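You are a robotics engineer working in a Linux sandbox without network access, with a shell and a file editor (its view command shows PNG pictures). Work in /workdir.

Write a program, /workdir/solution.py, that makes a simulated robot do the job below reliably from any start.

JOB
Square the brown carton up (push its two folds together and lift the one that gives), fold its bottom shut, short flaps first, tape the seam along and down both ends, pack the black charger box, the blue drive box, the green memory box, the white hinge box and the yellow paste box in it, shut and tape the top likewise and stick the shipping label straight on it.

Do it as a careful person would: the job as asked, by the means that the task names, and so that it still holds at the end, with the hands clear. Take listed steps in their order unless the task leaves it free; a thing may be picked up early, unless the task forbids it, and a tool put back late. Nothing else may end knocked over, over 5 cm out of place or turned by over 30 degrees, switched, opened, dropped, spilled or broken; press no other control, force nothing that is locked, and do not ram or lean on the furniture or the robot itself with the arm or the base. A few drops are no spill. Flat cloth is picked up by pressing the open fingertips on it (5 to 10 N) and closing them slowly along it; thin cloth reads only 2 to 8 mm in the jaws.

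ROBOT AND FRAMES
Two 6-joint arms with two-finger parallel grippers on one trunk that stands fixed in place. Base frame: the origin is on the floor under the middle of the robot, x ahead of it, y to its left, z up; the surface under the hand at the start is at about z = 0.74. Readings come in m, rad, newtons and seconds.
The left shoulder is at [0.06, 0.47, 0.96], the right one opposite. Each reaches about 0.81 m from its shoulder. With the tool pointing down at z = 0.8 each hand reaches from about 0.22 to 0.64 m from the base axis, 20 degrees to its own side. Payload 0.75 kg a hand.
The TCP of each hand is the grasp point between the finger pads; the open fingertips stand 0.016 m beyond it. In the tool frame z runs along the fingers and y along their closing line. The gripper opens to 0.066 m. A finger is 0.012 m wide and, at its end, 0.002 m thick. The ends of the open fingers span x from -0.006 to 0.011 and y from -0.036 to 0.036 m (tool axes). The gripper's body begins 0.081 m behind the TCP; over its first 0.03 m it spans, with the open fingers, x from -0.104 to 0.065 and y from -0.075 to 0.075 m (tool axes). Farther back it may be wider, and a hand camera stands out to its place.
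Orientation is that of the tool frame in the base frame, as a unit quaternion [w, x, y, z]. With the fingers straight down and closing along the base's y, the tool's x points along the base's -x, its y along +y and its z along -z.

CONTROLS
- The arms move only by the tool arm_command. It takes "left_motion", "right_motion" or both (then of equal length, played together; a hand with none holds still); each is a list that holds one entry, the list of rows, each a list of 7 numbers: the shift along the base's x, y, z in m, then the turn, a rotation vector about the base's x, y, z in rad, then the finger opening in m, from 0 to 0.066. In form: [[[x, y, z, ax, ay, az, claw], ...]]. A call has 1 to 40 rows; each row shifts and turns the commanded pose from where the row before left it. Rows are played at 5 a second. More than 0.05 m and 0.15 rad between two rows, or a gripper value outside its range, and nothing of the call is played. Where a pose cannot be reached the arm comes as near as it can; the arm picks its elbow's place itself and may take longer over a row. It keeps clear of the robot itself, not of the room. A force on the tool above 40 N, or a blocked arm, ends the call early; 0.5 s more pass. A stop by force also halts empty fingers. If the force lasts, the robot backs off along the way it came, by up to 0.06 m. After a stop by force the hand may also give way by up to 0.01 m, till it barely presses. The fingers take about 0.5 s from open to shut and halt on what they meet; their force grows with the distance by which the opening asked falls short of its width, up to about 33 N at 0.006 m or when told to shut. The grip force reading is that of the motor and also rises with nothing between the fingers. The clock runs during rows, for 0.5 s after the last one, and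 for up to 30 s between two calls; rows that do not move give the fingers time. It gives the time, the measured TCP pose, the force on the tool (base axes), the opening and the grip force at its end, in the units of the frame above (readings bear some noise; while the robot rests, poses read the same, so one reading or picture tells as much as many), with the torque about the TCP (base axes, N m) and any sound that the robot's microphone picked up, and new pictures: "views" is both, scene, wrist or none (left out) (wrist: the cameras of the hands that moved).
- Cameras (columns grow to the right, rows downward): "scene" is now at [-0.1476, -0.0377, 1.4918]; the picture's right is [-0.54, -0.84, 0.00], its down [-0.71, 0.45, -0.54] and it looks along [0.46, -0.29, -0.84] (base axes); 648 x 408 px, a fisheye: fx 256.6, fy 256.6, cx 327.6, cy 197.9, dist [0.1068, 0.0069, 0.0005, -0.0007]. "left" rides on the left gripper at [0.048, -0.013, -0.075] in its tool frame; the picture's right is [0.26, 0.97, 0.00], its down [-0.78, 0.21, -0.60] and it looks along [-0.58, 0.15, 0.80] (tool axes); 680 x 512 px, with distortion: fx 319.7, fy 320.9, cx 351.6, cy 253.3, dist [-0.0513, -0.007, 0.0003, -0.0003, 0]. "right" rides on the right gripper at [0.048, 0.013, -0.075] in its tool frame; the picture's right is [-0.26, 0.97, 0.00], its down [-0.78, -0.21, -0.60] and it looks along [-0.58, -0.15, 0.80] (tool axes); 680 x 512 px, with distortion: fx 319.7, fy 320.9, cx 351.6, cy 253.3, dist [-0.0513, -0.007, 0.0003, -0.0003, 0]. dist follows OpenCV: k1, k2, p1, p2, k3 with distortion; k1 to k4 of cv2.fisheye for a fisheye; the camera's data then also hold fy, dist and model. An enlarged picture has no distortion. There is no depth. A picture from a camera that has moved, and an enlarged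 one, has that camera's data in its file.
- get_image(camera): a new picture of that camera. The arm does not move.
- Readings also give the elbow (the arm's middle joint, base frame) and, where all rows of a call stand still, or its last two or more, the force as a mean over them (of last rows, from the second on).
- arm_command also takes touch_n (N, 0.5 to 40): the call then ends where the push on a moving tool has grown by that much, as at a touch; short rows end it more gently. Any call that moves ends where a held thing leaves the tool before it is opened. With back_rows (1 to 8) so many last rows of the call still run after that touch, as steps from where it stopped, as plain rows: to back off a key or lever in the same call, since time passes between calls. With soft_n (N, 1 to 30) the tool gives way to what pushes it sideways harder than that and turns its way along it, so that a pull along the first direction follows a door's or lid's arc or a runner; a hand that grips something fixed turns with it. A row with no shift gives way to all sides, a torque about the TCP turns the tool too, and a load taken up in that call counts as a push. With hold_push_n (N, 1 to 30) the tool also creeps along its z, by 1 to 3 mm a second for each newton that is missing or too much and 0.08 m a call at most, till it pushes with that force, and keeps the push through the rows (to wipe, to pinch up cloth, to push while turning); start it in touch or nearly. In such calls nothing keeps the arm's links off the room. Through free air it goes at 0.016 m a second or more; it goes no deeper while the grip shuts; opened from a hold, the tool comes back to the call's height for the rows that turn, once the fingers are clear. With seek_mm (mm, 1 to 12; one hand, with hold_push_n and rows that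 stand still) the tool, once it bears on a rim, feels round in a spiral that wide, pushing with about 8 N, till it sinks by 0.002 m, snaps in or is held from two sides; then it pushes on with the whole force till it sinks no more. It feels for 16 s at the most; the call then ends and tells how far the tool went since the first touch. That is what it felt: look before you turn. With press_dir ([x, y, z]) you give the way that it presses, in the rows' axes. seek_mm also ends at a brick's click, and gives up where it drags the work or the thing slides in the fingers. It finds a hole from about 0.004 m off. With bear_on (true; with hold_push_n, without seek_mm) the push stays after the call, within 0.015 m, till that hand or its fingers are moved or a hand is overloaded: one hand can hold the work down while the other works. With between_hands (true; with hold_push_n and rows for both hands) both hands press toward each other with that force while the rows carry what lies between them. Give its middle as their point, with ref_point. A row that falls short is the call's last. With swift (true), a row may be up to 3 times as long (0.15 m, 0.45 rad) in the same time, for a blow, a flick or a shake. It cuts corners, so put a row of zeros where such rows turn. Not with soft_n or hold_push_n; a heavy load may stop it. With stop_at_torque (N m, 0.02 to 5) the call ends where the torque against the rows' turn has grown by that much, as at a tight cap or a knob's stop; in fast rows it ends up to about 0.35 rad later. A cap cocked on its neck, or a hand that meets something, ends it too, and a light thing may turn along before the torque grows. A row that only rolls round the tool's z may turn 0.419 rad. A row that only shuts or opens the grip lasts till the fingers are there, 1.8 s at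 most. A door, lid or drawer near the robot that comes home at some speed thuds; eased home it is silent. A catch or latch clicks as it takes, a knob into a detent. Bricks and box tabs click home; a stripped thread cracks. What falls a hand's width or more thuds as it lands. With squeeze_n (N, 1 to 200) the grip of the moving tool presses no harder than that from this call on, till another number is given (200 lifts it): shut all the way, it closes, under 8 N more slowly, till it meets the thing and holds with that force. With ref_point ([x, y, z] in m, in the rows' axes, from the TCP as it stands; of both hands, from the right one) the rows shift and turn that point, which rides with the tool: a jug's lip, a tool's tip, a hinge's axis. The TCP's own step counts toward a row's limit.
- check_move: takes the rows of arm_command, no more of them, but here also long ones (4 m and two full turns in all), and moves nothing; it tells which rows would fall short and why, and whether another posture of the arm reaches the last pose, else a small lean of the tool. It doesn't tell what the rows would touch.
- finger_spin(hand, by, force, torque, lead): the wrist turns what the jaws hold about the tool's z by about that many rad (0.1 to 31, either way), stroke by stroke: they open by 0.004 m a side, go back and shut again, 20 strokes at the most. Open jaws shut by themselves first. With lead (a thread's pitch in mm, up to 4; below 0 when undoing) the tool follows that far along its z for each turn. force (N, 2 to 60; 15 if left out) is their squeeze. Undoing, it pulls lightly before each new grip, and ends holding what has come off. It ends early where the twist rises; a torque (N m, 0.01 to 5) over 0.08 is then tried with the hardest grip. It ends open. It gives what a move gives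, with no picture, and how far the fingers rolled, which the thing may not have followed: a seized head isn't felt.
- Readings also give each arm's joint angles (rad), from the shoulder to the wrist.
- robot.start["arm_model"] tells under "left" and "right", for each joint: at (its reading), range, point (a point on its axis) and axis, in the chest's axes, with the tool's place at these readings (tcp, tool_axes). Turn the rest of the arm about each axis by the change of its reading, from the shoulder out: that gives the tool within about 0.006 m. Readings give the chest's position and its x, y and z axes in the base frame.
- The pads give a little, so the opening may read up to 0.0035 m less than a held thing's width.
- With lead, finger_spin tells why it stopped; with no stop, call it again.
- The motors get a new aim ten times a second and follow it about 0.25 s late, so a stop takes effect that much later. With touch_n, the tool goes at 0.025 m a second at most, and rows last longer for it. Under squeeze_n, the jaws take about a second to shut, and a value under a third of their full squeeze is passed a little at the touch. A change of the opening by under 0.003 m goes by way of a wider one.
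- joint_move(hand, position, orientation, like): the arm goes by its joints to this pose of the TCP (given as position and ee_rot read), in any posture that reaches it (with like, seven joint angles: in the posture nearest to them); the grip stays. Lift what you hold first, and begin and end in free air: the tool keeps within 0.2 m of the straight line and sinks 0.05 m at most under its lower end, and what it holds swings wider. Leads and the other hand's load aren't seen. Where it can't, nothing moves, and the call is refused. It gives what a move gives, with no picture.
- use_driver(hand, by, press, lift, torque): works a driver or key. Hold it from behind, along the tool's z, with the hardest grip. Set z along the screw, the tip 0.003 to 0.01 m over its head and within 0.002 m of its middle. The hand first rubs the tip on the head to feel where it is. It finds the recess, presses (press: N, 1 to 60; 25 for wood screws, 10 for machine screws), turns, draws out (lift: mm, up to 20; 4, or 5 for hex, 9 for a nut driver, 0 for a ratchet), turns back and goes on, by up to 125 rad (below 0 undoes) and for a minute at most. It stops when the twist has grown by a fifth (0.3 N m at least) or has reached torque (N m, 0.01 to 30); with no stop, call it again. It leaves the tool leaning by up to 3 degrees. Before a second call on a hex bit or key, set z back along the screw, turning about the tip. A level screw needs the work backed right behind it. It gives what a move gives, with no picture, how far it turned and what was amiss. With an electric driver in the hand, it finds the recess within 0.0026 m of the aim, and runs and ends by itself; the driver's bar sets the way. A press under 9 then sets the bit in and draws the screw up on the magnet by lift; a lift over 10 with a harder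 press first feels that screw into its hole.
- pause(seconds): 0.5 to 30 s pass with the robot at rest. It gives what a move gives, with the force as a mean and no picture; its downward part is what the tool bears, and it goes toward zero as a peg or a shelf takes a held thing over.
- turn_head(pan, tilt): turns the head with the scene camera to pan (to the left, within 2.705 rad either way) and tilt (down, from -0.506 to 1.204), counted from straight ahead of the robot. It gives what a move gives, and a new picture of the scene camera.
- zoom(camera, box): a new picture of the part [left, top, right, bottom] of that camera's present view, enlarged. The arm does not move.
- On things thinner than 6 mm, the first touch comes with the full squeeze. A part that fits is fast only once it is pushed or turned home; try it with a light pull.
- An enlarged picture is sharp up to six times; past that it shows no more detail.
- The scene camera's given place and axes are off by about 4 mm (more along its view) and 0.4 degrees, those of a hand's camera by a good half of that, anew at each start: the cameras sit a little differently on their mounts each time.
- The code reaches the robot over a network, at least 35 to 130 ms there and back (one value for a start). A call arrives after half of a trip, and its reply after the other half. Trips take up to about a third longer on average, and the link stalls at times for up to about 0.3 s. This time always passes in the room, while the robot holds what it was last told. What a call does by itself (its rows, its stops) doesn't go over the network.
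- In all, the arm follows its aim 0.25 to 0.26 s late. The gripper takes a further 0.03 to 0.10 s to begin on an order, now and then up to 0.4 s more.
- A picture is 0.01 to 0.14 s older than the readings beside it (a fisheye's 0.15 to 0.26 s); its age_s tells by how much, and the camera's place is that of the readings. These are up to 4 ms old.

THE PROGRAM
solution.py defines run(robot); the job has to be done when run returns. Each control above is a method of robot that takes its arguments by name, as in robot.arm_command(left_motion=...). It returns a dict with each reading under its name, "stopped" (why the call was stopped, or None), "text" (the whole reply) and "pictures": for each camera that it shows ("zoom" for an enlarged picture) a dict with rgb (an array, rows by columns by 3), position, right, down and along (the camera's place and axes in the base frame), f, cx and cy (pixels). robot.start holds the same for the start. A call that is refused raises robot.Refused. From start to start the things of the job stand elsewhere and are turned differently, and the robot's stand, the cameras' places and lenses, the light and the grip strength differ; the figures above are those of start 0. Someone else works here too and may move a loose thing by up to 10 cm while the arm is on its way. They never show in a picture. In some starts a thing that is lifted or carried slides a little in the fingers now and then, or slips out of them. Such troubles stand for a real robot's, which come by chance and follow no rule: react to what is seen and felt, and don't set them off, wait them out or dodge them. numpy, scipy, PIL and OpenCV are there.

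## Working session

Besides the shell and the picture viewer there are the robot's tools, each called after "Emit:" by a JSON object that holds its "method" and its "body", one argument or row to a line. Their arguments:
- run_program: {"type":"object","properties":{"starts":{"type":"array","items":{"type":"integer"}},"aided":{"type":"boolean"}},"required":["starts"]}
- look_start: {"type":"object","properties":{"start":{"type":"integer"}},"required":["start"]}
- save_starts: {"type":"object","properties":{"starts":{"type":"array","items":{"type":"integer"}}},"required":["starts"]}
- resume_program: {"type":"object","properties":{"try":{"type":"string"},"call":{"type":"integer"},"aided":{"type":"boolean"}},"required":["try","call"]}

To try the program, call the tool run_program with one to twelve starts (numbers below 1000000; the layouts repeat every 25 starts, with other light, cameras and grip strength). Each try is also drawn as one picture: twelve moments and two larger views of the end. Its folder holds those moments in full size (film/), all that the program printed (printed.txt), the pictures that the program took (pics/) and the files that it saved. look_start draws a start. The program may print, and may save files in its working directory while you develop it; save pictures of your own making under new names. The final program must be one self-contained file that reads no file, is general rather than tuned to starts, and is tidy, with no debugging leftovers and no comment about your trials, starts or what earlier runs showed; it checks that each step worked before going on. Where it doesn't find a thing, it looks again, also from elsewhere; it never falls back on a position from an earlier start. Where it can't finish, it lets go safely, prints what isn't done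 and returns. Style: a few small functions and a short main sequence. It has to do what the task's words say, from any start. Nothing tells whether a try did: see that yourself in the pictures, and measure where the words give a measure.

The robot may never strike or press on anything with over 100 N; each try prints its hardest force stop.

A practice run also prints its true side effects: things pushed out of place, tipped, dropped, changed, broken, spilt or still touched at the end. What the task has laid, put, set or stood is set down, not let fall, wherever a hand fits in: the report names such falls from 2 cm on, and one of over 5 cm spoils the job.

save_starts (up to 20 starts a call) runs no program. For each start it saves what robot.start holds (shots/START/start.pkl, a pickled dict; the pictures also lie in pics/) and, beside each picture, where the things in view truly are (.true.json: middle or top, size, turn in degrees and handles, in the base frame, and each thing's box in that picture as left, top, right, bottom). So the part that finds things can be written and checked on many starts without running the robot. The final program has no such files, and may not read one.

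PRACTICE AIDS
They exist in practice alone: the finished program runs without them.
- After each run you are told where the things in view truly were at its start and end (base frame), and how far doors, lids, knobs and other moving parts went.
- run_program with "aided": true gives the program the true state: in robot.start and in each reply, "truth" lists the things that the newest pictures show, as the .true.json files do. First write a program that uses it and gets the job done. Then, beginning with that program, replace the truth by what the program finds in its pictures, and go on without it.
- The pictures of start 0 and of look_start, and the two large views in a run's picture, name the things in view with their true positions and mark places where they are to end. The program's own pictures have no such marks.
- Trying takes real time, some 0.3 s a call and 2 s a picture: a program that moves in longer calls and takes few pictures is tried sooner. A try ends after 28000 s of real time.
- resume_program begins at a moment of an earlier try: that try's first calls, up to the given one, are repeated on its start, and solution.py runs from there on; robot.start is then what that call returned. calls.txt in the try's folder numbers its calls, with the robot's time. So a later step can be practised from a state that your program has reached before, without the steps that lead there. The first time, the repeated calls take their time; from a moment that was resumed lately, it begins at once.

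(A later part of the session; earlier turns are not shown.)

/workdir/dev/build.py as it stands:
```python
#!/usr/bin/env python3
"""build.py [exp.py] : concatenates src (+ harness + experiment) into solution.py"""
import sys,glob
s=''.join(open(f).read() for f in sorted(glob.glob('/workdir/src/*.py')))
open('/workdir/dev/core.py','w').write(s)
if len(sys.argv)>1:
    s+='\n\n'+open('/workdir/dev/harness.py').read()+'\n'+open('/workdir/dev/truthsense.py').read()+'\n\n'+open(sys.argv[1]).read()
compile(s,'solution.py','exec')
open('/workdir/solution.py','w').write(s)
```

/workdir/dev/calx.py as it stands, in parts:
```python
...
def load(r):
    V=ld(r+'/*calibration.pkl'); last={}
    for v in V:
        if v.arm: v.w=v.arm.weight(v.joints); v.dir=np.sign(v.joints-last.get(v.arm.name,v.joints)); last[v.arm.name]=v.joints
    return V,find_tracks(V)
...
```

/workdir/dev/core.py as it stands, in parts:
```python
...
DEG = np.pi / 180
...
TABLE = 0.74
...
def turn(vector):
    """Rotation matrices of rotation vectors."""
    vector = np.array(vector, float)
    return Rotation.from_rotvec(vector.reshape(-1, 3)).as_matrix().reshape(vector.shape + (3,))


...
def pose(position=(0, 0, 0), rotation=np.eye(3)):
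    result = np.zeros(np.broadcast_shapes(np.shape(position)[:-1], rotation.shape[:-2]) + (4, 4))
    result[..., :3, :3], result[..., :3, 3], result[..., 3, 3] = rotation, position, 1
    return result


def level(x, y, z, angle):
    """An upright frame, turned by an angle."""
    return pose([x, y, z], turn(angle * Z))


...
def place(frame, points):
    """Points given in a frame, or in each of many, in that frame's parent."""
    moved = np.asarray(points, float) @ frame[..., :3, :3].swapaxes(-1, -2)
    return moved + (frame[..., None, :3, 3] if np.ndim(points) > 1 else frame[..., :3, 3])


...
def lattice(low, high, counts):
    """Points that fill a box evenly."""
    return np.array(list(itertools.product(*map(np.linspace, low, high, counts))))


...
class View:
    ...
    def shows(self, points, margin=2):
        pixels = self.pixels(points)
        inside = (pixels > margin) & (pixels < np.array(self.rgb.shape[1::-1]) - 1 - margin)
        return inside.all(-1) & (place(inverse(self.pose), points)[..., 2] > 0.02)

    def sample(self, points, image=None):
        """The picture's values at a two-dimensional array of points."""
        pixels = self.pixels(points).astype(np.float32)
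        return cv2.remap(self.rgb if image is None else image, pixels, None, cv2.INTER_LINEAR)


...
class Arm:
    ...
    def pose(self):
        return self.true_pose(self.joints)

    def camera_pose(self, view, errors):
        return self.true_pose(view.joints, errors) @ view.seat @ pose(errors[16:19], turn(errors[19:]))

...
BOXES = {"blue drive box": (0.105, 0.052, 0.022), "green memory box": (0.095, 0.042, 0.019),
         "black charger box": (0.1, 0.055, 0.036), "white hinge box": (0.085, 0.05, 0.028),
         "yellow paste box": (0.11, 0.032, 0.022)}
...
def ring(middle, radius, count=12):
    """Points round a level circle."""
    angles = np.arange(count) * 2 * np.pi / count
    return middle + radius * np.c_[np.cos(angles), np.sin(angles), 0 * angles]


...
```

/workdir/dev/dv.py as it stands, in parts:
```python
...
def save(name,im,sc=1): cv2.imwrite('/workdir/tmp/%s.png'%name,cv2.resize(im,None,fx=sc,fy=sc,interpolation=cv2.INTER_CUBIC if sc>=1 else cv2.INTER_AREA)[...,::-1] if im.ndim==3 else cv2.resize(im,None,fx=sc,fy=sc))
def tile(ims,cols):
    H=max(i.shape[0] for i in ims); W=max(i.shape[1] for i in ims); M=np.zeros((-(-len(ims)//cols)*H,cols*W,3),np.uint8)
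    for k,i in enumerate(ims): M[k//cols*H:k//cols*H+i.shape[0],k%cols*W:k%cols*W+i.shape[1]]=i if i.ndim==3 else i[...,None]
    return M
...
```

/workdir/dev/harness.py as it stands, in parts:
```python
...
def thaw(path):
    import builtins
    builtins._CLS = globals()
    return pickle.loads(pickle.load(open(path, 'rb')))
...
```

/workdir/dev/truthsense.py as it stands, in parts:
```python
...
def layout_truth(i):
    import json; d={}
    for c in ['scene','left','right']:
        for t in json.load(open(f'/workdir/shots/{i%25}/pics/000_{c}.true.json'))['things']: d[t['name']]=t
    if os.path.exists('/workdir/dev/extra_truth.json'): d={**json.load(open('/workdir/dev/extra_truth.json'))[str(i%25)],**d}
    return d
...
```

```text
truly, at the start (base frame, m): brown carton middle [0.41, -0.075, 0.742], turned -90.0 degrees; black charger box middle [0.317, 0.228, 0.758], turned 56.0 degrees; brown carton inside top [0.365, -0.075, 0.833], turned -90.0 degrees; blue drive box middle [0.609, 0.061, 0.751], turned 55.0 degrees; green memory box middle [0.463, 0.089, 0.749], turned -170.0 degrees; white hinge box middle [0.632, -0.127, 0.754], turned -78.0 degrees; yellow paste box middle [0.609, -0.278, 0.751], turned 135.0 degrees; shipping label middle [0.508, 0.2, 0.815], turned -90.0 degrees; brown carton back bottom flap middle [0.314, -0.255, 0.752], turned to 0.0 degrees (shut 90.0, open 0.0); brown carton back wall middle [0.41, -0.255, 0.752], turned to 178.0 degrees (shut 90.0, open 0.0); brown carton back top flap middle [0.506, -0.255, 0.752], turned to 0.0 degrees (shut 90.0, open 0.0); brown carton front bottom flap middle [0.314, -0.075, 0.742], turned to 0.0 degrees (shut 90.0, open 0.0); brown carton left bottom flap middle [0.318, -0.045,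 0.749], turned to 0.0 degrees (shut 90.0, open 0.0); brown carton left wall middle [0.41, -0.045, 0.749], turned to 2.0 degrees (shut 90.0, open 0.0); label feeder middle [0.531, 0.2, 0.777], turned -90.0 degrees; brown carton front top flap middle [0.506, -0.075, 0.742], turned to 0.0 degrees (shut 90.0, open 0.0)
truly, at the end (base frame, m): brown carton middle [0.41, -0.075, 0.742], turned -90.0 degrees; black charger box middle [0.317, 0.228, 0.758], turned 56.0 degrees; brown carton inside top [0.365, -0.075, 0.833], turned -90.0 degrees; blue drive box middle [0.609, 0.061, 0.751], turned 55.0 degrees; green memory box middle [0.463, 0.089, 0.749], turned -170.0 degrees; white hinge box middle [0.632, -0.127, 0.754], turned -78.0 degrees; yellow paste box middle [0.609, -0.278, 0.751], turned 135.0 degrees; shipping label middle [0.508, 0.2, 0.815], turned -90.0 degrees; red tape gun middle [0.404, -0.516, 0.769], turned 10.0 degrees; lithium cell middle [0.345, 0.427, 0.755], turned -90.0 degrees; lithium cell middle [0.383, 0.427, 0.755], turned -90.0 degrees; lithium cell middle [0.421, 0.427, 0.755], turned 90.0 degrees; lithium cell middle [0.459, 0.427, 0.755], turned 90.0 degrees; lithium cell middle [0.345, 0.343, 0.755], turned 90.0 degrees; lithium cell middle [0.383, 0.343, 0.755], turned -90.0 degrees; cell cradle middle [0.42, 0.385, 0.744], turned -90.0 degrees
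truly, parts that move: brown carton back bottom flap turns from 90 (shut) to 0 (open) degrees: 0 at the start, 0 to 0 on the way, 0 at the end; brown carton back wall turns from 90 (shut) to 0 (open) degrees: 178 at the start, 178 to 178 on the way, 178 at the end; brown carton back top flap turns from 90 (shut) to 0 (open) degrees: 0 at the start, 0 to 0 on the way, 0 at the end; brown carton front bottom flap turns from 90 (shut) to 0 (open) degrees: 0 at the start, 0 to 0 on the way, 0 at the end; brown carton left bottom flap turns from 90 (shut) to 0 (open) degrees: 0 at the start, 0 to 0 on the way, 0 at the end; brown carton left wall turns from 90 (shut) to 0 (open) degrees: 2 at the start, 2 to 2 on the way, 2 at the end; brown carton front top flap turns from 90 (shut) to 0 (open) degrees: 0 at the start, 0 to 0 on the way, 0 at the end; brown carton left top flap turns from 90 (shut) to 0 (open) degrees: 0 at the start, 0 to 0 on the way, 0 at the end
ck cal 47

start 20: the program ran to its end; ended at 53 s after 47 calls; force stops 0; side effects: none; picture: runs/068_start20/film.png
truly, at the start (base frame, m): brown carton middle [0.409, -0.093, 0.742], turned -102.0 degrees; black charger box middle [0.307, 0.173, 0.758], turned -86.0 degrees; brown carton inside top [0.365, -0.084, 0.833], turned -102.0 degrees; blue drive box middle [0.397, 0.118, 0.751], turned 86.0 degrees; green memory box middle [0.629, 0.062, 0.749], turned -84.0 degrees; white hinge box middle [0.634, -0.083, 0.754], turned 74.0 degrees; yellow paste box middle [0.644, -0.229, 0.751], turned -116.0 degrees; shipping label middle [0.519, 0.216, 0.815], turned -105.0 degrees; brown carton back wall middle [0.373, -0.269, 0.752], turned to 178.0 degrees (shut 90.0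, open 0.0); brown carton back bottom flap middle [0.278, -0.25, 0.752], turned to 0.0 degrees (shut 90.0, open 0.0); brown carton back top flap middle [0.467, -0.288, 0.752], turned to 0.0 degrees (shut 90.0, open 0.0); brown carton left wall middle [0.415, -0.063, 0.749], turned to 2.0 degrees (shut 90.0, open 0.0); brown carton front bottom flap middle [0.314, -0.073, 0.742], turned to 0.0 degrees (shut 90.0, open 0.0); brown carton front top flap middle [0.503, -0.112, 0.742], turned to 0.0 degrees (shut 90.0, open 0.0); brown carton left bottom flap middle [0.324, -0.045, 0.749], turned to 0.0 degrees (shut 90.0, open 0.0); brown carton left top flap middle [0.505, -0.082, 0.749], turned to 0.0 degrees (shut 90.0, open 0.0)
truly, at the end (base frame, m): brown carton middle [0.409, -0.093, 0.742], turned -102.0 degrees; black charger box middle [0.307, 0.173, 0.758], turned -86.0 degrees; brown carton inside top [0.365, -0.084, 0.833], turned -102.0 degrees; blue drive box middle [0.397, 0.118, 0.751], turned 86.0 degrees; green memory box middle [0.629, 0.062, 0.749], turned -84.0 degrees; white hinge box middle [0.634, -0.083, 0.754], turned 74.0 degrees; yellow paste box middle [0.644, -0.229, 0.751], turned -116.0 degrees; shipping label middle [0.519, 0.216, 0.815], turned -105.0 degrees; lithium cell middle [0.346, 0.427, 0.755], turned -90.0 degrees; lithium cell middle [0.384, 0.427, 0.755], turned -90.0 degrees; lithium cell middle [0.422, 0.427, 0.755], turned 90.0 degrees; lithium cell middle [0.46, 0.427, 0.755], turned 90.0 degrees; red tape gun middle [0.496, -0.473, 0.769], turned 10.0 degrees; lithium cell middle [0.346, 0.343, 0.755], turned 90.0 degrees; lithium cell middle [0.384, 0.343, 0.755], turned -90.0 degrees; cell cradle middle [0.42,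 0.385, 0.744], turned -90.0 degrees
truly, parts that move: brown carton back wall turns from 90 (shut) to 0 (open) degrees: 178 at the start, 178 to 178 on the way, 178 at the end; brown carton back bottom flap turns from 90 (shut) to 0 (open) degrees: 0 at the start, 0 to 0 on the way, 0 at the end; brown carton back top flap turns from 90 (shut) to 0 (open) degrees: 0 at the start, 0 to 0 on the way, 0 at the end; brown carton left wall turns from 90 (shut) to 0 (open) degrees: 2 at the start, 2 to 2 on the way, 2 at the end; brown carton front bottom flap turns from 90 (shut) to 0 (open) degrees: 0 at the start, 0 to 0 on the way, 0 at the end; brown carton front top flap turns from 90 (shut) to 0 (open) degrees: 0 at the start, 0 to 0 on the way, 0 at the end; brown carton left bottom flap turns from 90 (shut) to 0 (open) degrees: 0 at the start, 0 to 0 on the way, 0 at the end; brown carton left top flap turns from 90 (shut) to 0 (open) degrees: 0 at the start, 0 to 0 on the way, 0 at the end
ck cal 47

start 21: the program ran to its end; ended at 54 s after 47 calls; force stops 0; side effects: none; picture: runs/068_start21/film.png
truly, at the start (base frame, m): brown carton middle [0.386, -0.104, 0.742], turned -95.0 degrees; black charger box middle [0.328, 0.114, 0.758], turned -166.0 degrees; brown carton inside top [0.341, -0.1, 0.833], turned -95.0 degrees; blue drive box middle [0.444, 0.215, 0.751], turned -66.0 degrees; green memory box middle [0.616, -0.044, 0.749], turned -105.0 degrees; white hinge box middle [0.585, -0.193, 0.754], turned -18.0 degrees; yellow paste box middle [0.617, -0.319, 0.751], turned 35.0 degrees; shipping label middle [0.568, 0.152, 0.815], turned -81.0 degrees; brown carton back wall middle [0.369, -0.283, 0.752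], turned to 178.0 degrees (shut 90.0, open 0.0); brown carton left wall middle [0.389, -0.074, 0.749], turned to 2.0 degrees (shut 90.0, open 0.0); brown carton front bottom flap middle [0.29, -0.095, 0.742], turned to 0.0 degrees (shut 90.0, open 0.0); brown carton front top flap middle [0.482, -0.113, 0.742], turned to 0.0 degrees (shut 90.0, open 0.0); brown carton left bottom flap middle [0.297, -0.066, 0.749], turned to 0.0 degrees (shut 90.0, open 0.0); brown carton back bottom flap middle [0.273, -0.274, 0.752], turned to 0.0 degrees (shut 90.0, open 0.0); brown carton left top flap middle [0.481, -0.083, 0.749], turned to 0.0 degrees (shut 90.0, open 0.0); brown carton back top flap middle [0.465, -0.292, 0.752], turned to 0.0 degrees (shut 90.0, open 0.0)
truly, at the end (base frame, m): brown carton middle [0.386, -0.104, 0.742], turned -95.0 degrees; black charger box middle [0.328, 0.114, 0.758], turned -166.0 degrees; brown carton inside top [0.341, -0.1, 0.833], turned -95.0 degrees; blue drive box middle [0.444, 0.215, 0.751], turned -66.0 degrees; green memory box middle [0.616, -0.044, 0.749], turned -105.0 degrees; white hinge box middle [0.585, -0.193, 0.754], turned -18.0 degrees; yellow paste box middle [0.617, -0.319, 0.751], turned 35.0 degrees; shipping label middle [0.568, 0.152, 0.815], turned -81.0 degrees; lithium cell middle [0.345, 0.427, 0.755], turned -90.0 degrees; lithium cell middle [0.383, 0.427, 0.755], turned -90.0 degrees; lithium cell middle [0.421, 0.427, 0.755], turned 90.0 degrees; lithium cell middle [0.459, 0.427, 0.755], turned 90.0 degrees; red tape gun middle [0.496, -0.499, 0.769], turned 14.0 degrees; lithium cell middle [0.345, 0.343, 0.755], turned 90.0 degrees; grey pack shell middle [0.318, 0.64, 0.746], turned -90.0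 degrees; lithium cell middle [0.383, 0.343, 0.755], turned -90.0 degrees
truly, parts that move: brown carton back wall turns from 90 (shut) to 0 (open) degrees: 178 at the start, 178 to 178 on the way, 178 at the end; brown carton left wall turns from 90 (shut) to 0 (open) degrees: 2 at the start, 2 to 2 on the way, 2 at the end; brown carton front bottom flap turns from 90 (shut) to 0 (open) degrees: 0 at the start, 0 to 0 on the way, 0 at the end; brown carton front top flap turns from 90 (shut) to 0 (open) degrees: 0 at the start, 0 to 0 on the way, 0 at the end; brown carton left bottom flap turns from 90 (shut) to 0 (open) degrees: 0 at the start, 0 to 0 on the way, 0 at the end; brown carton back bottom flap turns from 90 (shut) to 0 (open) degrees: 0 at the start, 0 to 0 on the way, 0 at the end; brown carton left top flap turns from 90 (shut) to 0 (open) degrees: 0 at the start, 0 to 0 on the way, 0 at the end; brown carton back top flap turns from 90 (shut) to 0 (open) degrees: 0 at the start, 0 to 0 on the way, 0 at the end
ck cal 47

start 22: the program ran to its end; ended at 56 s after 47 calls; force stops 0; side effects: none; picture: runs/068_start22/film.png
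truly, at the start (base frame, m): brown carton middle [0.47, -0.032, 0.742], turned -98.0 degrees; black charger box middle [0.332, 0.162, 0.758], turned -84.0 degrees; brown carton inside top [0.426, -0.026, 0.833], turned -98.0 degrees; blue drive box middle [0.448, 0.227, 0.751], turned 79.0 degrees; green memory box middle [0.675, -0.128, 0.749], turned -160.0 degrees; white hinge box middle [0.717, 0.21, 0.754], turned -158.0 degrees; yellow paste box middle [0.645, -0.31, 0.751], turned -57.0 degrees; shipping label middle [0.564, 0.204, 0.815], turned -92.0 degrees; brown carton back bottom flap middle [0.348, -0.196, 0.752], turned to 0.0 degrees (shut 90.0, open 0.0); brown carton left bottom flap middle [0.383, 0.011, 0.749], turned to 0.0 degrees (shut 90.0, open 0.0); label feeder middle [0.587, 0.203, 0.777], turned -92.0 degrees; brown carton left wall middle [0.474, -0.003, 0.749], turned to 2.0 degrees (shut 90.0, open 0.0); brown carton front bottom flap middle [0.374, -0.018, 0.742], turned to 0.0 degrees (shut 90.0, open 0.0); brown carton back wall middle [0.443, -0.21, 0.752], turned to 178.0 degrees (shut 90.0, open 0.0); lithium cell middle [0.396, 0.393, 0.755], turned 90.0 degrees; lithium cell middle [0.434, 0.393, 0.755], turned -90.0 degrees
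truly, at the end (base frame, m): brown carton middle [0.47, -0.032, 0.742], turned -98.0 degrees; black charger box middle [0.332, 0.162, 0.758], turned -84.0 degrees; brown carton inside top [0.426, -0.026, 0.833], turned -98.0 degrees; blue drive box middle [0.448, 0.227, 0.751], turned 79.0 degrees; green memory box middle [0.675, -0.128, 0.749], turned -160.0 degrees; white hinge box middle [0.717, 0.21, 0.754], turned -158.0 degrees; yellow paste box middle [0.645, -0.31, 0.751], turned -57.0 degrees; shipping label middle [0.564, 0.204, 0.815], turned -92.0 degrees; lithium cell middle [0.396, 0.477, 0.755], turned -90.0 degrees; lithium cell middle [0.434, 0.477, 0.755], turned -90.0 degrees; lithium cell middle [0.396, 0.393, 0.755], turned 90.0 degrees; lithium cell middle [0.472, 0.477, 0.755], turned 90.0 degrees; lithium cell middle [0.434, 0.393, 0.755], turned -90.0 degrees; lithium cell middle [0.51, 0.477, 0.755], turned 90.0 degrees; lithium cell middle [0.472, 0.393, 0.755], turned -90.0 degrees; cell cradle middle [0.47, 0.435, 0.744], turned -90.0 degrees
truly, parts that move: brown carton back bottom flap turns from 90 (shut) to 0 (open) degrees: 0 at the start, 0 to 0 on the way, 0 at the end; brown carton left bottom flap turns from 90 (shut) to 0 (open) degrees: 0 at the start, 0 to 0 on the way, 0 at the end; brown carton left wall turns from 90 (shut) to 0 (open) degrees: 2 at the start, 2 to 2 on the way, 2 at the end; brown carton front bottom flap turns from 90 (shut) to 0 (open) degrees: 0 at the start, 0 to 0 on the way, 0 at the end; brown carton back wall turns from 90 (shut) to 0 (open) degrees: 178 at the start, 178 to 178 on the way, 178 at the end; brown carton right bottom flap turns from 90 (shut) to 0 (open) degrees: -0 at the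 start, -0 to -0 on the way, -0 at the end; brown carton right wall turns from 90 (shut) to 0 (open) degrees: 2 at the start, 2 to 2 on the way, 2 at the end; brown carton back top flap turns from 90 (shut) to 0 (open) degrees: 0 at the start, 0 to 0 on the way, 0 at the end
ck cal 47

start 23: the program ran to its end; ended at 54 s after 47 calls; force stops 0; side effects: none; picture: runs/068_start23/film.png
truly, at the start (base frame, m): brown carton middle [0.364, -0.16, 0.742], turned -95.0 degrees; black charger box middle [0.238, 0.144, 0.758], turned -127.0 degrees; brown carton inside top [0.32, -0.156, 0.833], turned -95.0 degrees; blue drive box middle [0.342, 0.096, 0.751], turned 79.0 degrees; green memory box middle [0.603, 0.118, 0.749], turned 49.0 degrees; white hinge box middle [0.567, -0.109, 0.754], turned 73.0 degrees; yellow paste box middle [0.584, -0.25, 0.751], turned -76.0 degrees; shipping label middle [0.438, 0.084, 0.815], turned -86.0 degrees; brown carton back wall middle [0.348, -0.339, 0.752], turned to 178.0 degrees (shut 90.0, open 0.0); label feeder middle [0.461, 0.086, 0.777], turned -86.0 degrees; brown carton left wall middle [0.367, -0.13, 0.749], turned to 2.0 degrees (shut 90.0, open 0.0); brown carton back bottom flap middle [0.252, -0.331, 0.752], turned to 0.0 degrees (shut 90.0, open 0.0); brown carton front bottom flap middle [0.268, -0.152, 0.742], turned to 0.0 degrees (shut 90.0, open 0.0); brown carton left bottom flap middle [0.275, -0.122, 0.749], turned to 0.0 degrees (shut 90.0, open 0.0); brown carton back top flap middle [0.444, -0.348, 0.752], turned to 0.0 degrees (shut 90.0, open 0.0); brown carton front top flap middle [0.46, -0.168, 0.742], turned to 0.0 degrees (shut 90.0, open 0.0)
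truly, at the end (base frame, m): brown carton middle [0.364, -0.16, 0.742], turned -95.0 degrees; black charger box middle [0.238, 0.144, 0.758], turned -127.0 degrees; brown carton inside top [0.32, -0.156, 0.833], turned -95.0 degrees; blue drive box middle [0.342, 0.096, 0.751], turned 79.0 degrees; green memory box middle [0.603, 0.118, 0.749], turned 49.0 degrees; white hinge box middle [0.567, -0.109, 0.754], turned 73.0 degrees; yellow paste box middle [0.584, -0.25, 0.751], turned -76.0 degrees; shipping label middle [0.438, 0.084, 0.815], turned -86.0 degrees; red tape gun middle [0.433, -0.536, 0.769], turned -1.0 degrees; lithium cell middle [0.333, 0.377, 0.755], turned -90.0 degrees; lithium cell middle [0.371, 0.377, 0.755], turned 90.0 degrees; lithium cell middle [0.295, 0.377, 0.755], turned -90.0 degrees; lithium cell middle [0.409, 0.377, 0.755], turned 90.0 degrees; grey pack shell middle [0.268, 0.59, 0.746], turned -90.0 degrees; lithium cell middle [0.447, 0.377, 0.755], turned -90.0 degrees; brown carton back wall middle [0.348, -0.339, 0.752], turned to 178.0 degrees (shut 90.0, open 0.0)
truly, parts that move: brown carton back wall turns from 90 (shut) to 0 (open) degrees: 178 at the start, 178 to 178 on the way, 178 at the end; brown carton left wall turns from 90 (shut) to 0 (open) degrees: 2 at the start, 2 to 2 on the way, 2 at the end; brown carton back bottom flap turns from 90 (shut) to 0 (open) degrees: 0 at the start, 0 to 0 on the way, 0 at the end; brown carton front bottom flap turns from 90 (shut) to 0 (open) degrees: 0 at the start, 0 to 0 on the way, 0 at the end; brown carton left bottom flap turns from 90 (shut) to 0 (open) degrees: 0 at the start, 0 to 0 on the way, 0 at the end; brown carton back top flap turns from 90 (shut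) to 0 (open) degrees: 0 at the start, 0 to 0 on the way, 0 at the end; brown carton front top flap turns from 90 (shut) to 0 (open) degrees: 0 at the start, 0 to 0 on the way, 0 at the end; brown carton left top flap turns from 90 (shut) to 0 (open) degrees: 0 at the start, 0 to 0 on the way, 0 at the end
ck cal 47

start 24: the program ran to its end; ended at 56 s after 47 calls; force stops 0; side effects: none; picture: runs/068_start24/film.png
truly, at the start (base frame, m): black charger box middle [0.219, 0.078, 0.758], turned -90.0 degrees; brown carton inside top [0.353, -0.136, 0.833], turned -118.0 degrees; blue drive box middle [0.332, 0.068, 0.751], turned 93.0 degrees; green memory box middle [0.586, -0.044, 0.749], turned 9.0 degrees; white hinge box middle [0.573, -0.243, 0.754], turned 159.0 degrees; yellow paste box middle [0.59, -0.431, 0.751], turned 84.0 degrees; shipping label middle [0.425, 0.066, 0.815], turned -95.0 degrees; label feeder middle [0.448, 0.064, 0.777], turned -95.0 degrees; brown carton left bottom flap middle [0.325, -0.087, 0.749], turned to 0.0 degrees (shut 90.0, open 0.0); lithium cell middle [0.334, 0.193, 0.755], turned -90.0 degrees; lithium cell middle [0.372, 0.193, 0.755], turned -90.0 degrees; lithium cell middle [0.296, 0.193, 0.755], turned 90.0 degrees; lithium cell middle [0.41, 0.193, 0.755], turned -90.0 degrees; brown carton front bottom flap middle [0.307, -0.111, 0.742], turned to 0.0 degrees (shut 90.0, open 0.0); brown carton back top flap middle [0.394, -0.36, 0.752], turned to 0.0 degrees (shut 90.0, open 0.0); brown carton left wall middle [0.407, -0.13, 0.749], turned to 2.0 degrees (shut 90.0, open 0.0)
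truly, at the end (base frame, m): brown carton middle [0.393, -0.156, 0.742], turned -118.0 degrees; black charger box middle [0.219, 0.078, 0.758], turned -90.0 degrees; brown carton inside top [0.353, -0.136, 0.833], turned -118.0 degrees; blue drive box middle [0.332, 0.068, 0.751], turned 93.0 degrees; green memory box middle [0.586, -0.044, 0.749], turned 9.0 degrees; white hinge box middle [0.573, -0.243, 0.754], turned 159.0 degrees; yellow paste box middle [0.59, -0.431, 0.751], turned 84.0 degrees; shipping label middle [0.425, 0.066, 0.815], turned -95.0 degrees; red tape gun middle [0.388, -0.617, 0.769], turned 9.0 degrees; grey pack shell middle [0.268, 0.49, 0.746], turned -90.0 degrees; brown carton right top flap middle [0.377, -0.385, 0.745], turned to -0.0 degrees (shut 90.0, open 0.0); brown carton back top flap middle [0.394, -0.36, 0.752], turned to 0.0 degrees (shut 90.0, open 0.0); brown carton back wall middle [0.309, -0.316, 0.752], turned to 178.0 degrees (shut 90.0, open 0.0); lithium cell middle [0.334, 0.277, 0.755], turned -90.0 degrees; lithium cell middle [0.372, 0.277, 0.755], turned 90.0 degrees; lithium cell middle [0.296, 0.277, 0.755], turned -90.0 degrees
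truly, parts that move: brown carton left bottom flap turns from 90 (shut) to 0 (open) degrees: 0 at the start, 0 to 0 on the way, 0 at the end; brown carton front bottom flap turns from 90 (shut) to 0 (open) degrees: 0 at the start, 0 to 0 on the way, 0 at the end; brown carton back top flap turns from 90 (shut) to 0 (open) degrees: 0 at the start, 0 to 0 on the way, 0 at the end; brown carton left wall turns from 90 (shut) to 0 (open) degrees: 2 at the start, 2 to 2 on the way, 2 at the end; brown carton back wall turns from 90 (shut) to 0 (open) degrees: 178 at the start, 178 to 178 on the way, 178 at the end; brown carton back bottom flap turns from 90 (shut) to 0 (open) degrees: 0 at the start, 0 to 0 on the way, 0 at the end; brown carton left top flap turns from 90 (shut) to 0 (open) degrees: 0 at the start, 0 to 0 on the way, 0 at the end; brown carton front top flap turns from 90 (shut) to 0 (open) degrees: 0 at the start, 0 to 0 on the way, 0 at the end
ck cal 47
```

```bash
cd /workdir && cat > tmp/mk_extra.py <<'E'
import json,glob
old=json.load(open('/workdir/dev/extra_truth.json')); print(old.keys(), list(old['19'].keys()))
for i in range(25):
    f=glob.glob(f'/workdir/runs/06[78]_start{i}/truth.json')
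    if f:
        d=json.load(open(f[0])); old[str(i)]={**old.get(str(i),{}),**d}
        print(i,'gun' if 'red tape gun' in d else '--', 'feeder' if 'label feeder' in d else '--', [k for k in d if 'carton' not in k and 'box' not in k and k not in('red tape gun','label feeder','shipping label')])
json.dump(old,open('/workdir/dev/extra_truth.json','w'))
E
python3 tmp/mk_extra.py; python3 -c "
import json; d=json.load(open('/workdir/runs/068_start24/truth.json'))
for k,v in d.items():
    if 'carton ' not in k: print(k,{a:b for a,b in v.items() if a not in('name','box')})
"
```

```text
dict_keys(['0', '1', '2', '3', '4', '5', '6', '7', '8', '9', '10', '11', '12', '13', '14', '15', '16', '17', '18', '19', '20', '21', '22', '23', '24']) ['red tape gun']
0 gun feeder ['lithium cell', 'grey pack shell', 'cell cradle']
1 gun feeder ['lithium cell', 'grey pack shell', 'cell cradle']
2 gun feeder ['lithium cell', 'cell cradle']
3 gun feeder ['lithium cell', 'cell cradle', 'grey pack shell']
4 gun feeder ['grey pack shell', 'lithium cell', 'cell cradle']
5 gun feeder ['grey pack shell', 'lithium cell', 'cell cradle']
6 gun feeder ['lithium cell', 'cell cradle']
7 gun feeder ['lithium cell', 'cell cradle']
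8 gun feeder ['lithium cell', 'grey pack shell', 'cell cradle']
9 gun feeder ['lithium cell', 'grey pack shell', 'cell cradle']
10 gun feeder ['lithium cell', 'grey pack shell', 'cell cradle']
11 gun feeder ['lithium cell', 'cell cradle']
12 gun feeder ['lithium cell', 'cell cradle']
13 gun feeder ['lithium cell', 'cell cradle', 'grey pack shell']
14 gun feeder ['lithium cell', 'cell cradle', 'leaflet']
15 gun feeder ['lithium cell', 'grey pack shell', 'cell cradle']
16 gun feeder ['grey pack shell', 'lithium cell', 'cell cradle']
17 gun feeder ['lithium cell', 'cell cradle']
18 gun feeder ['lithium cell', 'cell cradle']
20 gun feeder ['lithium cell', 'cell cradle']
21 gun feeder ['lithium cell', 'cell cradle', 'grey pack shell']
22 gun feeder ['lithium cell', 'cell cradle']
23 gun feeder ['lithium cell', 'cell cradle', 'grey pack shell']
24 gun feeder ['lithium cell', 'grey pack shell', 'cell cradle']
black charger box {'centre': [0.219, 0.078, 0.758], 'size': [0.1, 0.055, 0.036], 'yaw': -90.0, 'tilt': 0, 'foot_top_z': [0.74, 0.776]}
blue drive box {'centre': [0.332, 0.068, 0.751], 'size': [0.105, 0.052, 0.022], 'yaw': 93.0, 'tilt': 0, 'foot_top_z': [0.74, 0.762]}
green memory box {'centre': [0.586, -0.044, 0.749], 'size': [0.095, 0.042, 0.019], 'yaw': 9.0, 'tilt': 0, 'foot_top_z': [0.74, 0.759]}
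white hinge box {'centre': [0.573, -0.243, 0.754], 'size': [0.085, 0.05, 0.028], 'yaw': 159.0, 'tilt': 0, 'foot_top_z': [0.74, 0.768]}
yellow paste box {'centre': [0.59, -0.431, 0.751], 'size': [0.11, 0.032, 0.022], 'yaw': 84.0, 'tilt': 0, 'foot_top_z': [0.74, 0.762]}
shipping label {'centre': [0.425, 0.066, 0.815], 'size': [0.091, 0.12, 0.0], 'yaw': -95.0, 'tilt': 0, 'foot_top_z': [0.815, 0.816]}
label feeder {'centre': [0.448, 0.064, 0.777], 'size': [0.12, 0.118, 0.075], 'yaw': -95.0, 'tilt': 0, 'foot_top_z': [0.74, 0.815]}
lithium cell {'centre': [0.372, 0.277, 0.755], 'size': [0.065, 0.018, 0.018], 'yaw': 90.0, 'tilt': 9, 'foot_top_z': [0.745, 0.766]}
grey pack shell {'centre': [0.268, 0.49, 0.746], 'size': [0.216, 0.098, 0.013], 'yaw': -90.0, 'tilt': 0, 'foot_top_z': [0.74, 0.753]}
cell cradle {'centre': [0.37, 0.235, 0.744], 'size': [0.17, 0.19, 0.009], 'yaw': -90.0, 'tilt': 0, 'foot_top_z': [0.74, 0.749]}
brown carton {'centre': [0.393, -0.156, 0.742], 'size': [0.24, 0.101, 0.004], 'yaw': -118.0, 'tilt': 0, 'foot_top_z': [0.74, 0.743]}
red tape gun {'centre': [0.388, -0.617, 0.769], 'size': [0.307, 0.125, 0.058], 'yaw': 9.0, 'tilt': 0, 'foot_top_z': [0.74, 0.798], 'handles': [[0.299, -0.65, 0.769]]}
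```

```bash
cd /workdir && cat > dev/data.py <<'E'
"""dataset access: from data import *"""
import sys; sys.path.insert(0,'/workdir/dev')
from dv import *
STARTS=[i for i in range(25) if i!=19]
def dataset(i):
    d=glob.glob(f'/workdir/runs/06[78]_start{i}')[0]
    rig=thaw(d+'/ck_47.pkl'); cal=thaw(glob.glob(d+'/*_calibration.pkl')[0]); sur=thaw(d+'/047_survey.pkl')
    for v in cal:
        if v.arm:
            v.arm=rig.left if v.arm.side>0 else rig.right; v.pose=v.arm.camera_pose(v,v.arm.errors)
        else: v.pose=v.told@pose(rig.head_errors[:3],turn(rig.head_errors[3:]))
    T={**layout_truth(i),**json.load(open(d+'/truth.json'))}
    return rig,cal,sur,T
E
cat > tmp/v1.py <<'E'
import sys; sys.path.insert(0,'/workdir/dev')
from data import *
ims=[]
for i in (24,8,5,22):
    rig,cal,sur,T=dataset(i)
    print(i,[v.rgb.shape[:2] for v in sur][:5],[round(v.focal[0]) for v in sur], rig.overview.eye)
    res=0.0015; xs=np.arange(0.9,0.17,-res); ys=np.arange(0.72,-0.75,-res)
    P=np.stack([*np.meshgrid(xs,ys,indexing='ij'),np.full((len(xs),len(ys)),0.745)],-1)
    out=np.zeros(P.shape,np.uint8)
    for v in sur[::-1]:
        m=v.shows(P); out[m]=v.sample(P)[m]
    ims.append(out)
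save('a',tile(ims,2))
E
python3 dev/build.py && python3 tmp/v1.py
```

```text
24 [(648, 648), (648, 648), (648, 648), (648, 648), (648, 648)] [1380, 1576, 1760, 1570, 1229, 1756, 1987, 2178, 1968, 1610, 2026, 2139, 1639] [-0.128 -0.008  1.503]
8 [(648, 648), (648, 648), (648, 648), (648, 648), (648, 648)] [1380, 1592, 1760, 1573, 1229, 1733, 2003, 2178, 1944, 1610, 2028, 2111, 1620] [-0.128 -0.008  1.503]
5 [(648, 648), (648, 648), (648, 648), (648, 648), (648, 648)] [1380, 1576, 1760, 1555, 1229, 1733, 1987, 2178, 1968, 1610, 2028, 2111, 1620] [-0.128 -0.008  1.503]
22 [(648, 648), (648, 648), (648, 648), (648, 648), (648, 648)] [1380, 1576, 1741, 1571, 1229, 1756, 1987, 2178, 1968, 1610, 2026, 2139, 1639] [-0.129 -0.008  1.503]
```

View /workdir/tmp/a.png

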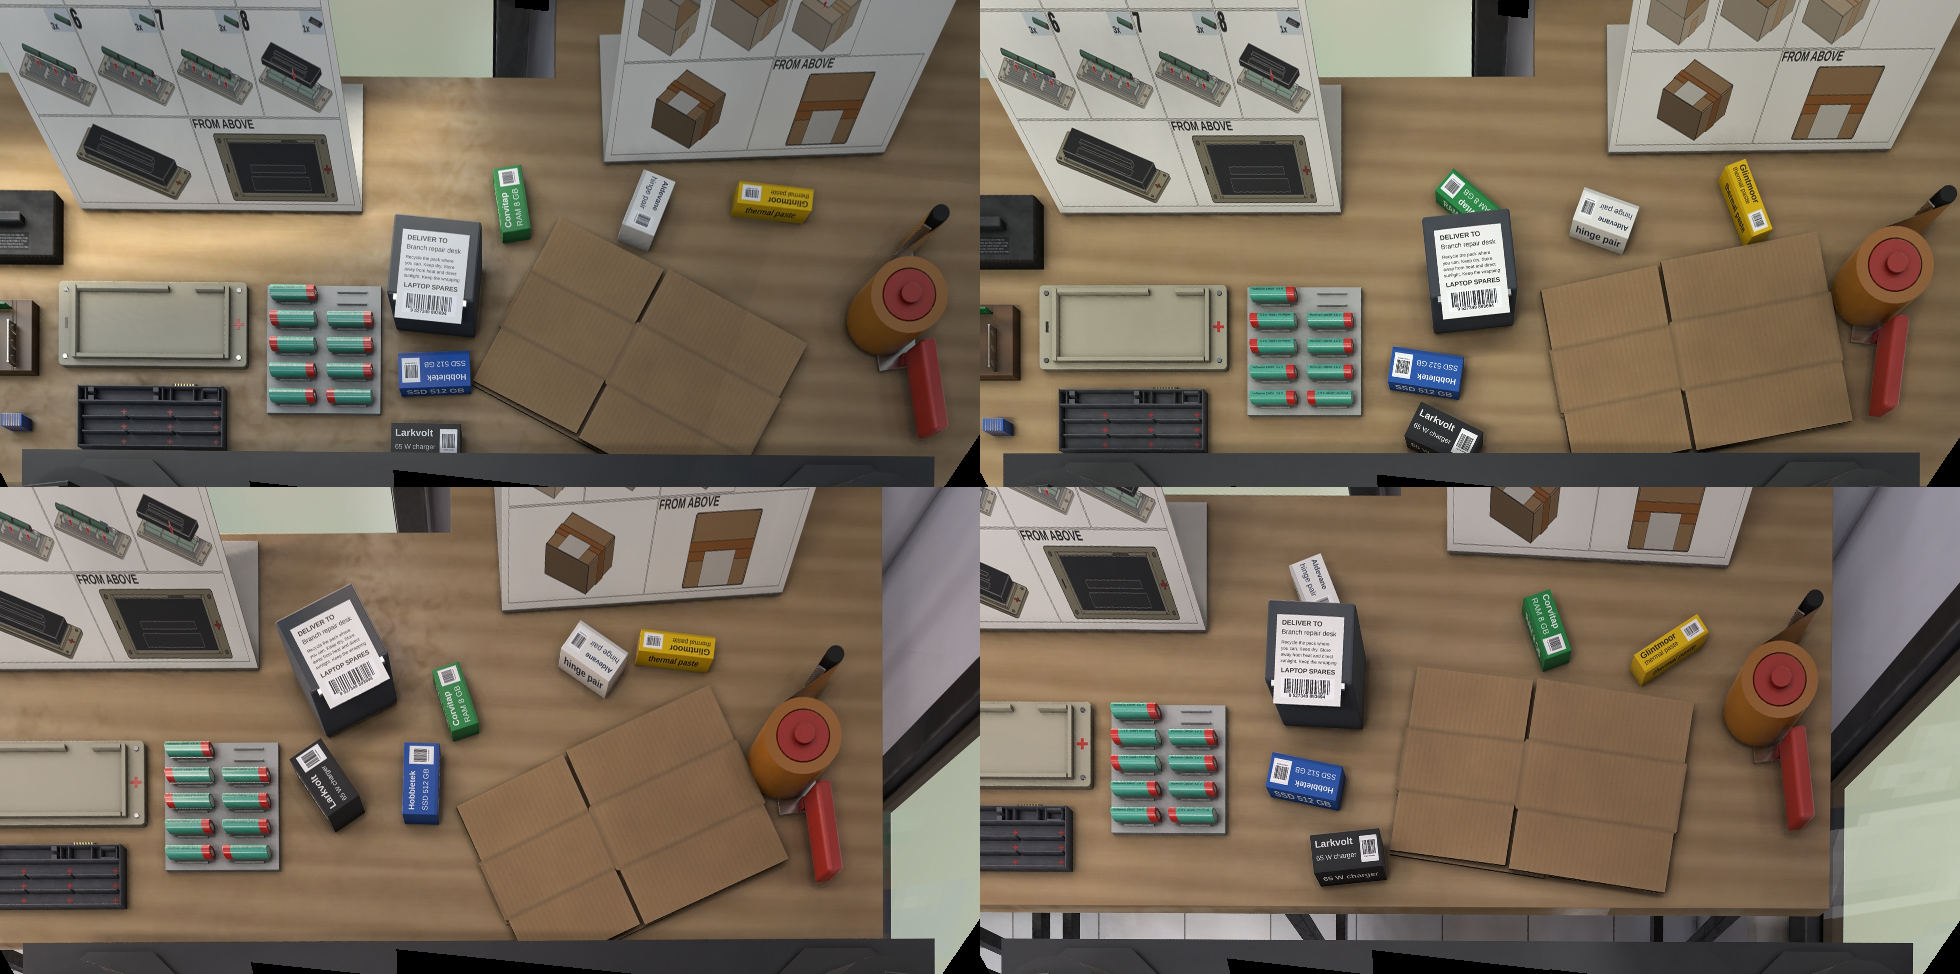

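```bash
cd /workdir && cat > tmp/v2.py <<'E'
import sys; sys.path.insert(0,'/workdir/dev')
from data import *
R=collections.defaultdict(list); W=[]
for i in STARTS:
    rig,cal,sur,T=dataset(i)
    F=lambda k:pose(T[k]['centre'],turn(Z*T[k]['yaw']*DEG))
    c=T['brown carton']['centre']
    pts={k:place(F(k),lattice(np.array(T[k]['size'])*[-.45,-.42,.5],np.array(T[k]['size'])*[.45,.42,.5],(14,8,1))) for k in list(BOXES)+['shipping label']}
    pts['feeder']=place(F('label feeder'),lattice([-.05,.045,.0375],[.05,.055,.0375],(10,3,1))*[1,1,1])
    fl=level(*c[:2],TABLE,(T['brown carton']['yaw']+90)*DEG)
    pts['carton']=place(fl,lattice([-.13,-.28,.012],[.13,.1,.01],(14,14,1)))
    G=F('red tape gun'); pts['handle']=place(G,lattice([-.14,-.02,.017],[-.04,-.012,.017],(10,3,1))); pts['roll']=place(G,ring([.035,.009,.026],.045)); pts['hub']=place(G,ring([.035,.009,.026],.022))
    table=lattice([.25,-.55,.74],[.7,.3,.74],(30,50,1))
    for cam,vs in (('scene',sur),('left',[v for v in cal if v.arm is rig.left]),('right',[v for v in cal if v.arm is rig.right])):
        g=lambda P:np.vstack([v.sample(P[None])[0][v.shows(P)] for v in vs]).astype(float)
        w=np.log(g(table)+4); chrom=w-w.mean(1,keepdims=True); m=np.median(chrom,0); w=np.median(w[np.linalg.norm(chrom-m,axis=1)<0.06],0); W.append(w)
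        for k,P in pts.items():
            s=g(P)
            if len(s)>10: R[k,cam=='scene'].append(np.median(np.log(s+4),0)-w)
M=np.array([[1/3,1/3,1/3],[1,-1,0],[0,1,-1]])
W=np.array(W)@M.T; print('wood',W.mean(0),W.min(0),W.max(0))
for k,v in R.items():
    v=np.array(v)@M.T; print(k,np.round(np.median(v,0),2),np.round(np.percentile(v,8,0),2),np.round(np.percentile(v,92,0),2))
E
python3 tmp/v2.py
```

```text
wood [4.645 0.207 0.287] [4.415 0.124 0.206] [4.903 0.269 0.38 ]
('blue drive box', True) [-0.08 -0.67 -0.88] [-0.18 -0.8  -0.92] [ 0.03 -0.43 -0.81]
('green memory box', True) [-0.16 -0.92  0.24] [-0.32 -1.2   0.09] [ 0.14 -0.38  0.3 ]
('black charger box', True) [-0.61 -0.22 -0.33] [-0.74 -0.24 -0.37] [-0.29 -0.17 -0.28]
('white hinge box', True) [ 0.68 -0.2  -0.28] [ 0.63 -0.21 -0.31] [ 0.71 -0.19 -0.27]
('yellow paste box', True) [-0.06 -0.03  1.26] [-0.16 -0.08  0.56] [ 0.03 -0.01  1.53]
('shipping label', True) [ 0.8  -0.2  -0.28] [ 0.74 -0.22 -0.31] [ 0.86 -0.19 -0.27]
('feeder', True) [-0.11 -0.23 -0.33] [-0.32 -0.26 -0.37] [ 0.25 -0.04 -0.04]
('carton', True) [0.01 0.01 0.01] [-0.04  0.   -0.  ] [0.03 0.02 0.02]
('handle', True) [-0.35  0.7  -0.25] [-0.37  0.6  -0.28] [-0.3   0.72 -0.23]
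('roll', True) [-0.15  0.17  0.2 ] [-0.24  0.16  0.09] [-0.13  0.27  0.26]
('hub', True) [-0.33  0.69 -0.25] [-0.37  0.65 -0.26] [-0.31  0.74 -0.23]
('blue drive box', False) [-0.08 -0.56 -0.79] [-0.18 -0.72 -0.87] [ 0.1  -0.4  -0.66]
('green memory box', False) [-0.04 -0.66  0.09] [-0.2  -0.81 -0.01] [ 0.18 -0.45  0.15]
('black charger box', False) [-0.62 -0.2  -0.3 ] [-0.77 -0.22 -0.33] [-0.24 -0.15 -0.24]
('white hinge box', False) [ 0.55 -0.18 -0.27] [ 0.32 -0.2  -0.28] [ 0.62 -0.17 -0.24]
('yellow paste box', False) [-0.07 -0.02  0.7 ] [-0.31 -0.03  0.38] [0.05 0.01 0.98]
('shipping label', False) [ 0.69 -0.18 -0.27] [ 0.58 -0.2  -0.29] [ 0.79 -0.17 -0.25]
('feeder', False) [-0.19 -0.21 -0.3 ] [-0.34 -0.24 -0.34] [ 0.12 -0.11 -0.12]
('carton', False) [-0.02  0.02  0.02] [-0.06  0.01  0.01] [0.01 0.04 0.04]
('handle', False) [-0.03 -0.02 -0.21] [-0.75 -0.18 -0.28] [ 0.37  0.32 -0.15]
('roll', False) [-0.07  0.14 -0.03] [-0.5  -0.09 -0.22] [0.04 0.23 0.19]
('hub', False) [-0.2   0.41 -0.24] [-0.52  0.17 -0.27] [-0.05  0.68 -0.2 ]
```

```bash
cd /workdir && cat > tmp/v3.py <<'E'
import sys; sys.path.insert(0,'/workdir/dev')
from data import *
rig,cal,sur,T=dataset(8)
save('a',tile([v.rgb for v in cal if v.arm],4),0.62)
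E
python3 tmp/v3.py
```

```text
(no output)
```

View /workdir/tmp/a.png

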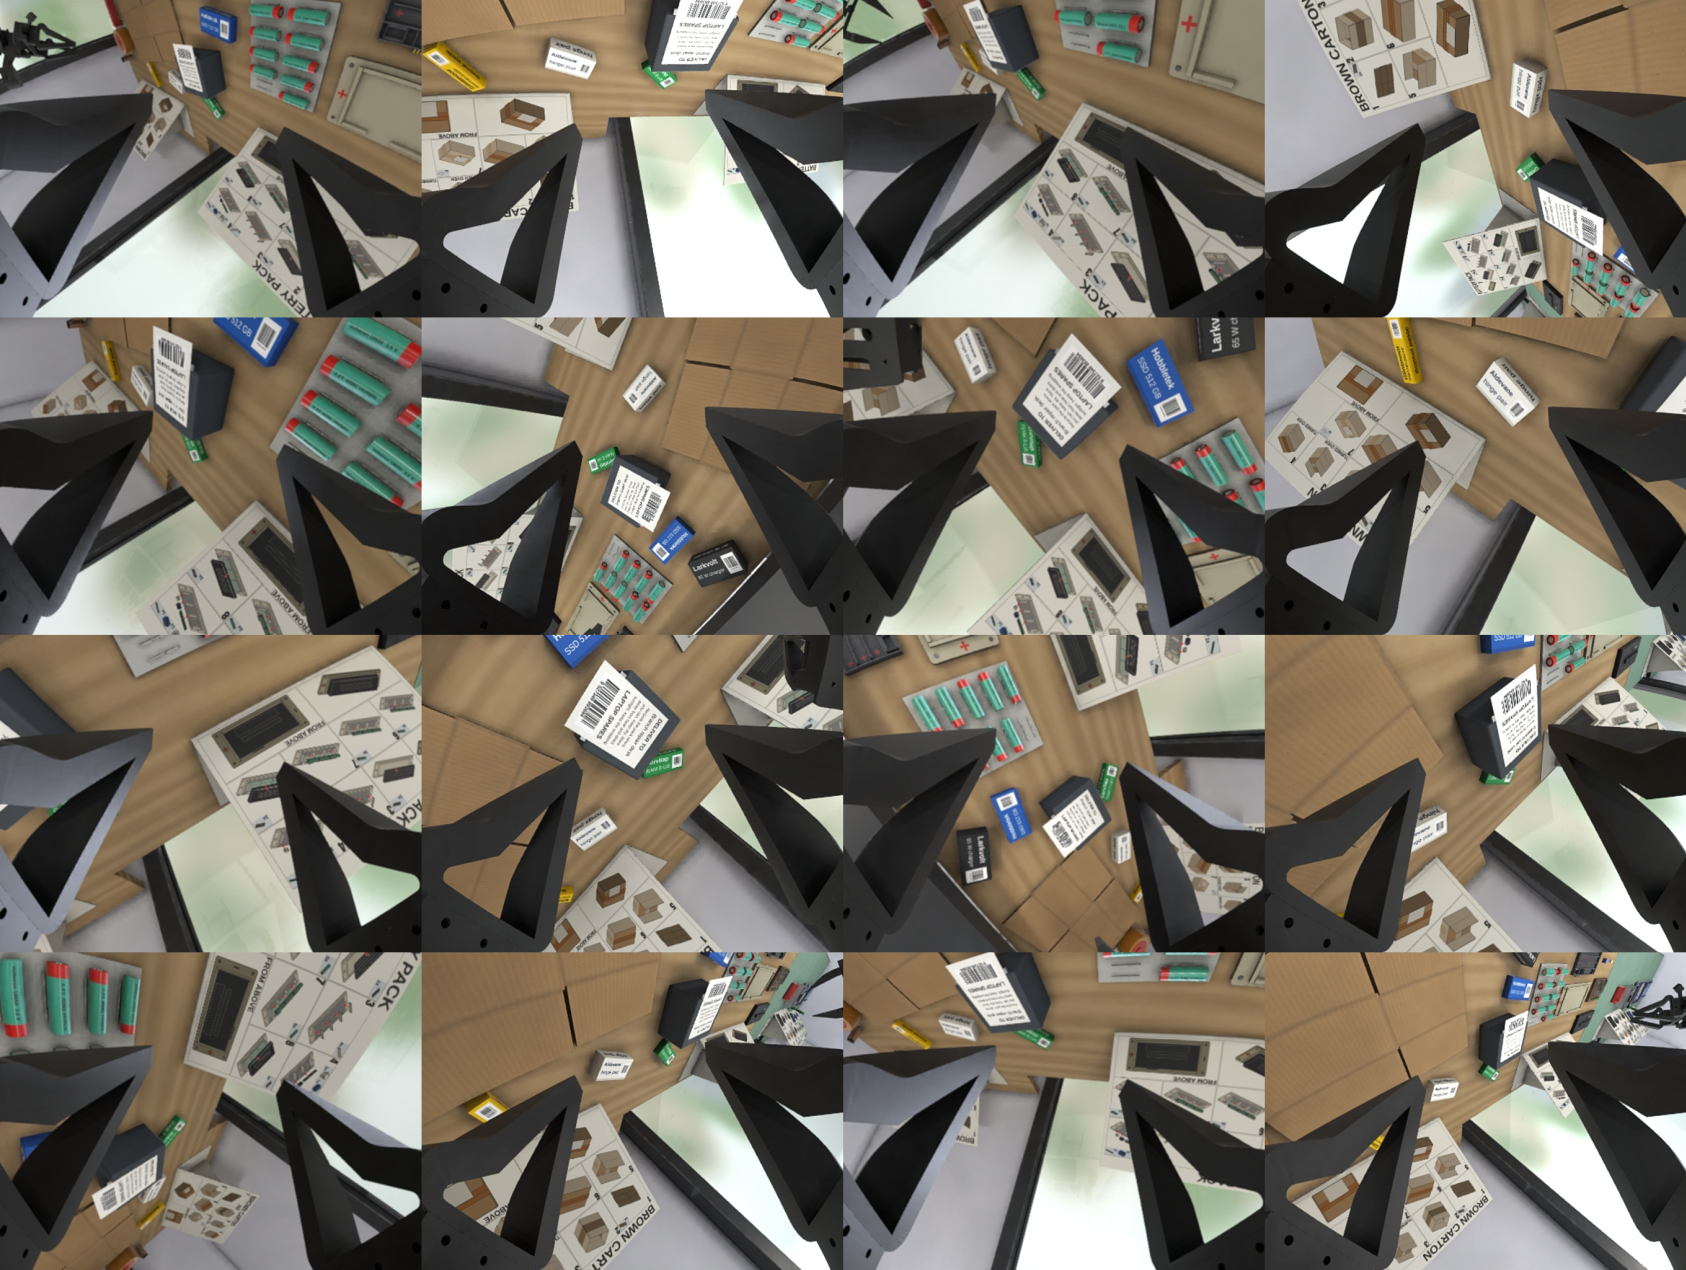

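```bash
cd /workdir && cat > tmp/v4.py <<'E'
import sys; sys.path.insert(0,'/workdir/dev')
from data import *
ims=[]
for i in (22,5):
    rig,cal,sur,T=dataset(i); g=T['red tape gun']; F=level(*g['centre'][:2],TABLE,g['yaw']*DEG)
    for z in (0.058,0.046):
        res=0.0004; xs=np.arange(-.17,.19,res); ys=np.arange(.08,-.09,-res)
        P=place(F,np.stack([*np.meshgrid(xs,ys),np.full((len(ys),len(xs)),z)],-1)); out=np.zeros(P.shape,np.uint8)
        for v in sur[::-1]:
            m=v.shows(P); out[m]=v.sample(P)[m]
        out=np.clip(out*1.5,0,255).astype(np.uint8)
        for x in np.arange(-.16,.19,.02):
            for y in np.arange(-.08,.09,.02): cv2.circle(out,(int((x+.17)/res),int((.08-y)/res)),1 if abs(x)>1e-6 and abs(y)>1e-6 else 2,(0,255,255),-1)
        ims.append(out)
save('a',tile(ims,2))
E
python3 tmp/v4.py; ls runs/06[0-5]*/ | grep -E "hold|gun" | head -30; ls runs/*/*carton*.pkl | wc -l
```

```text
260_hold.pkl
s260_hold.png
260_hold.pkl
268_hold.pkl
272_hold.pkl
s260_hold.png
s268_hold.png
s272_hold.png
261_hold.pkl
269_hold.pkl
273_hold.pkl
284_hold.pkl
295_hold.pkl
s261_hold.png
s269_hold.png
s273_hold.png
s284_hold.png
s295_hold.png
36
```

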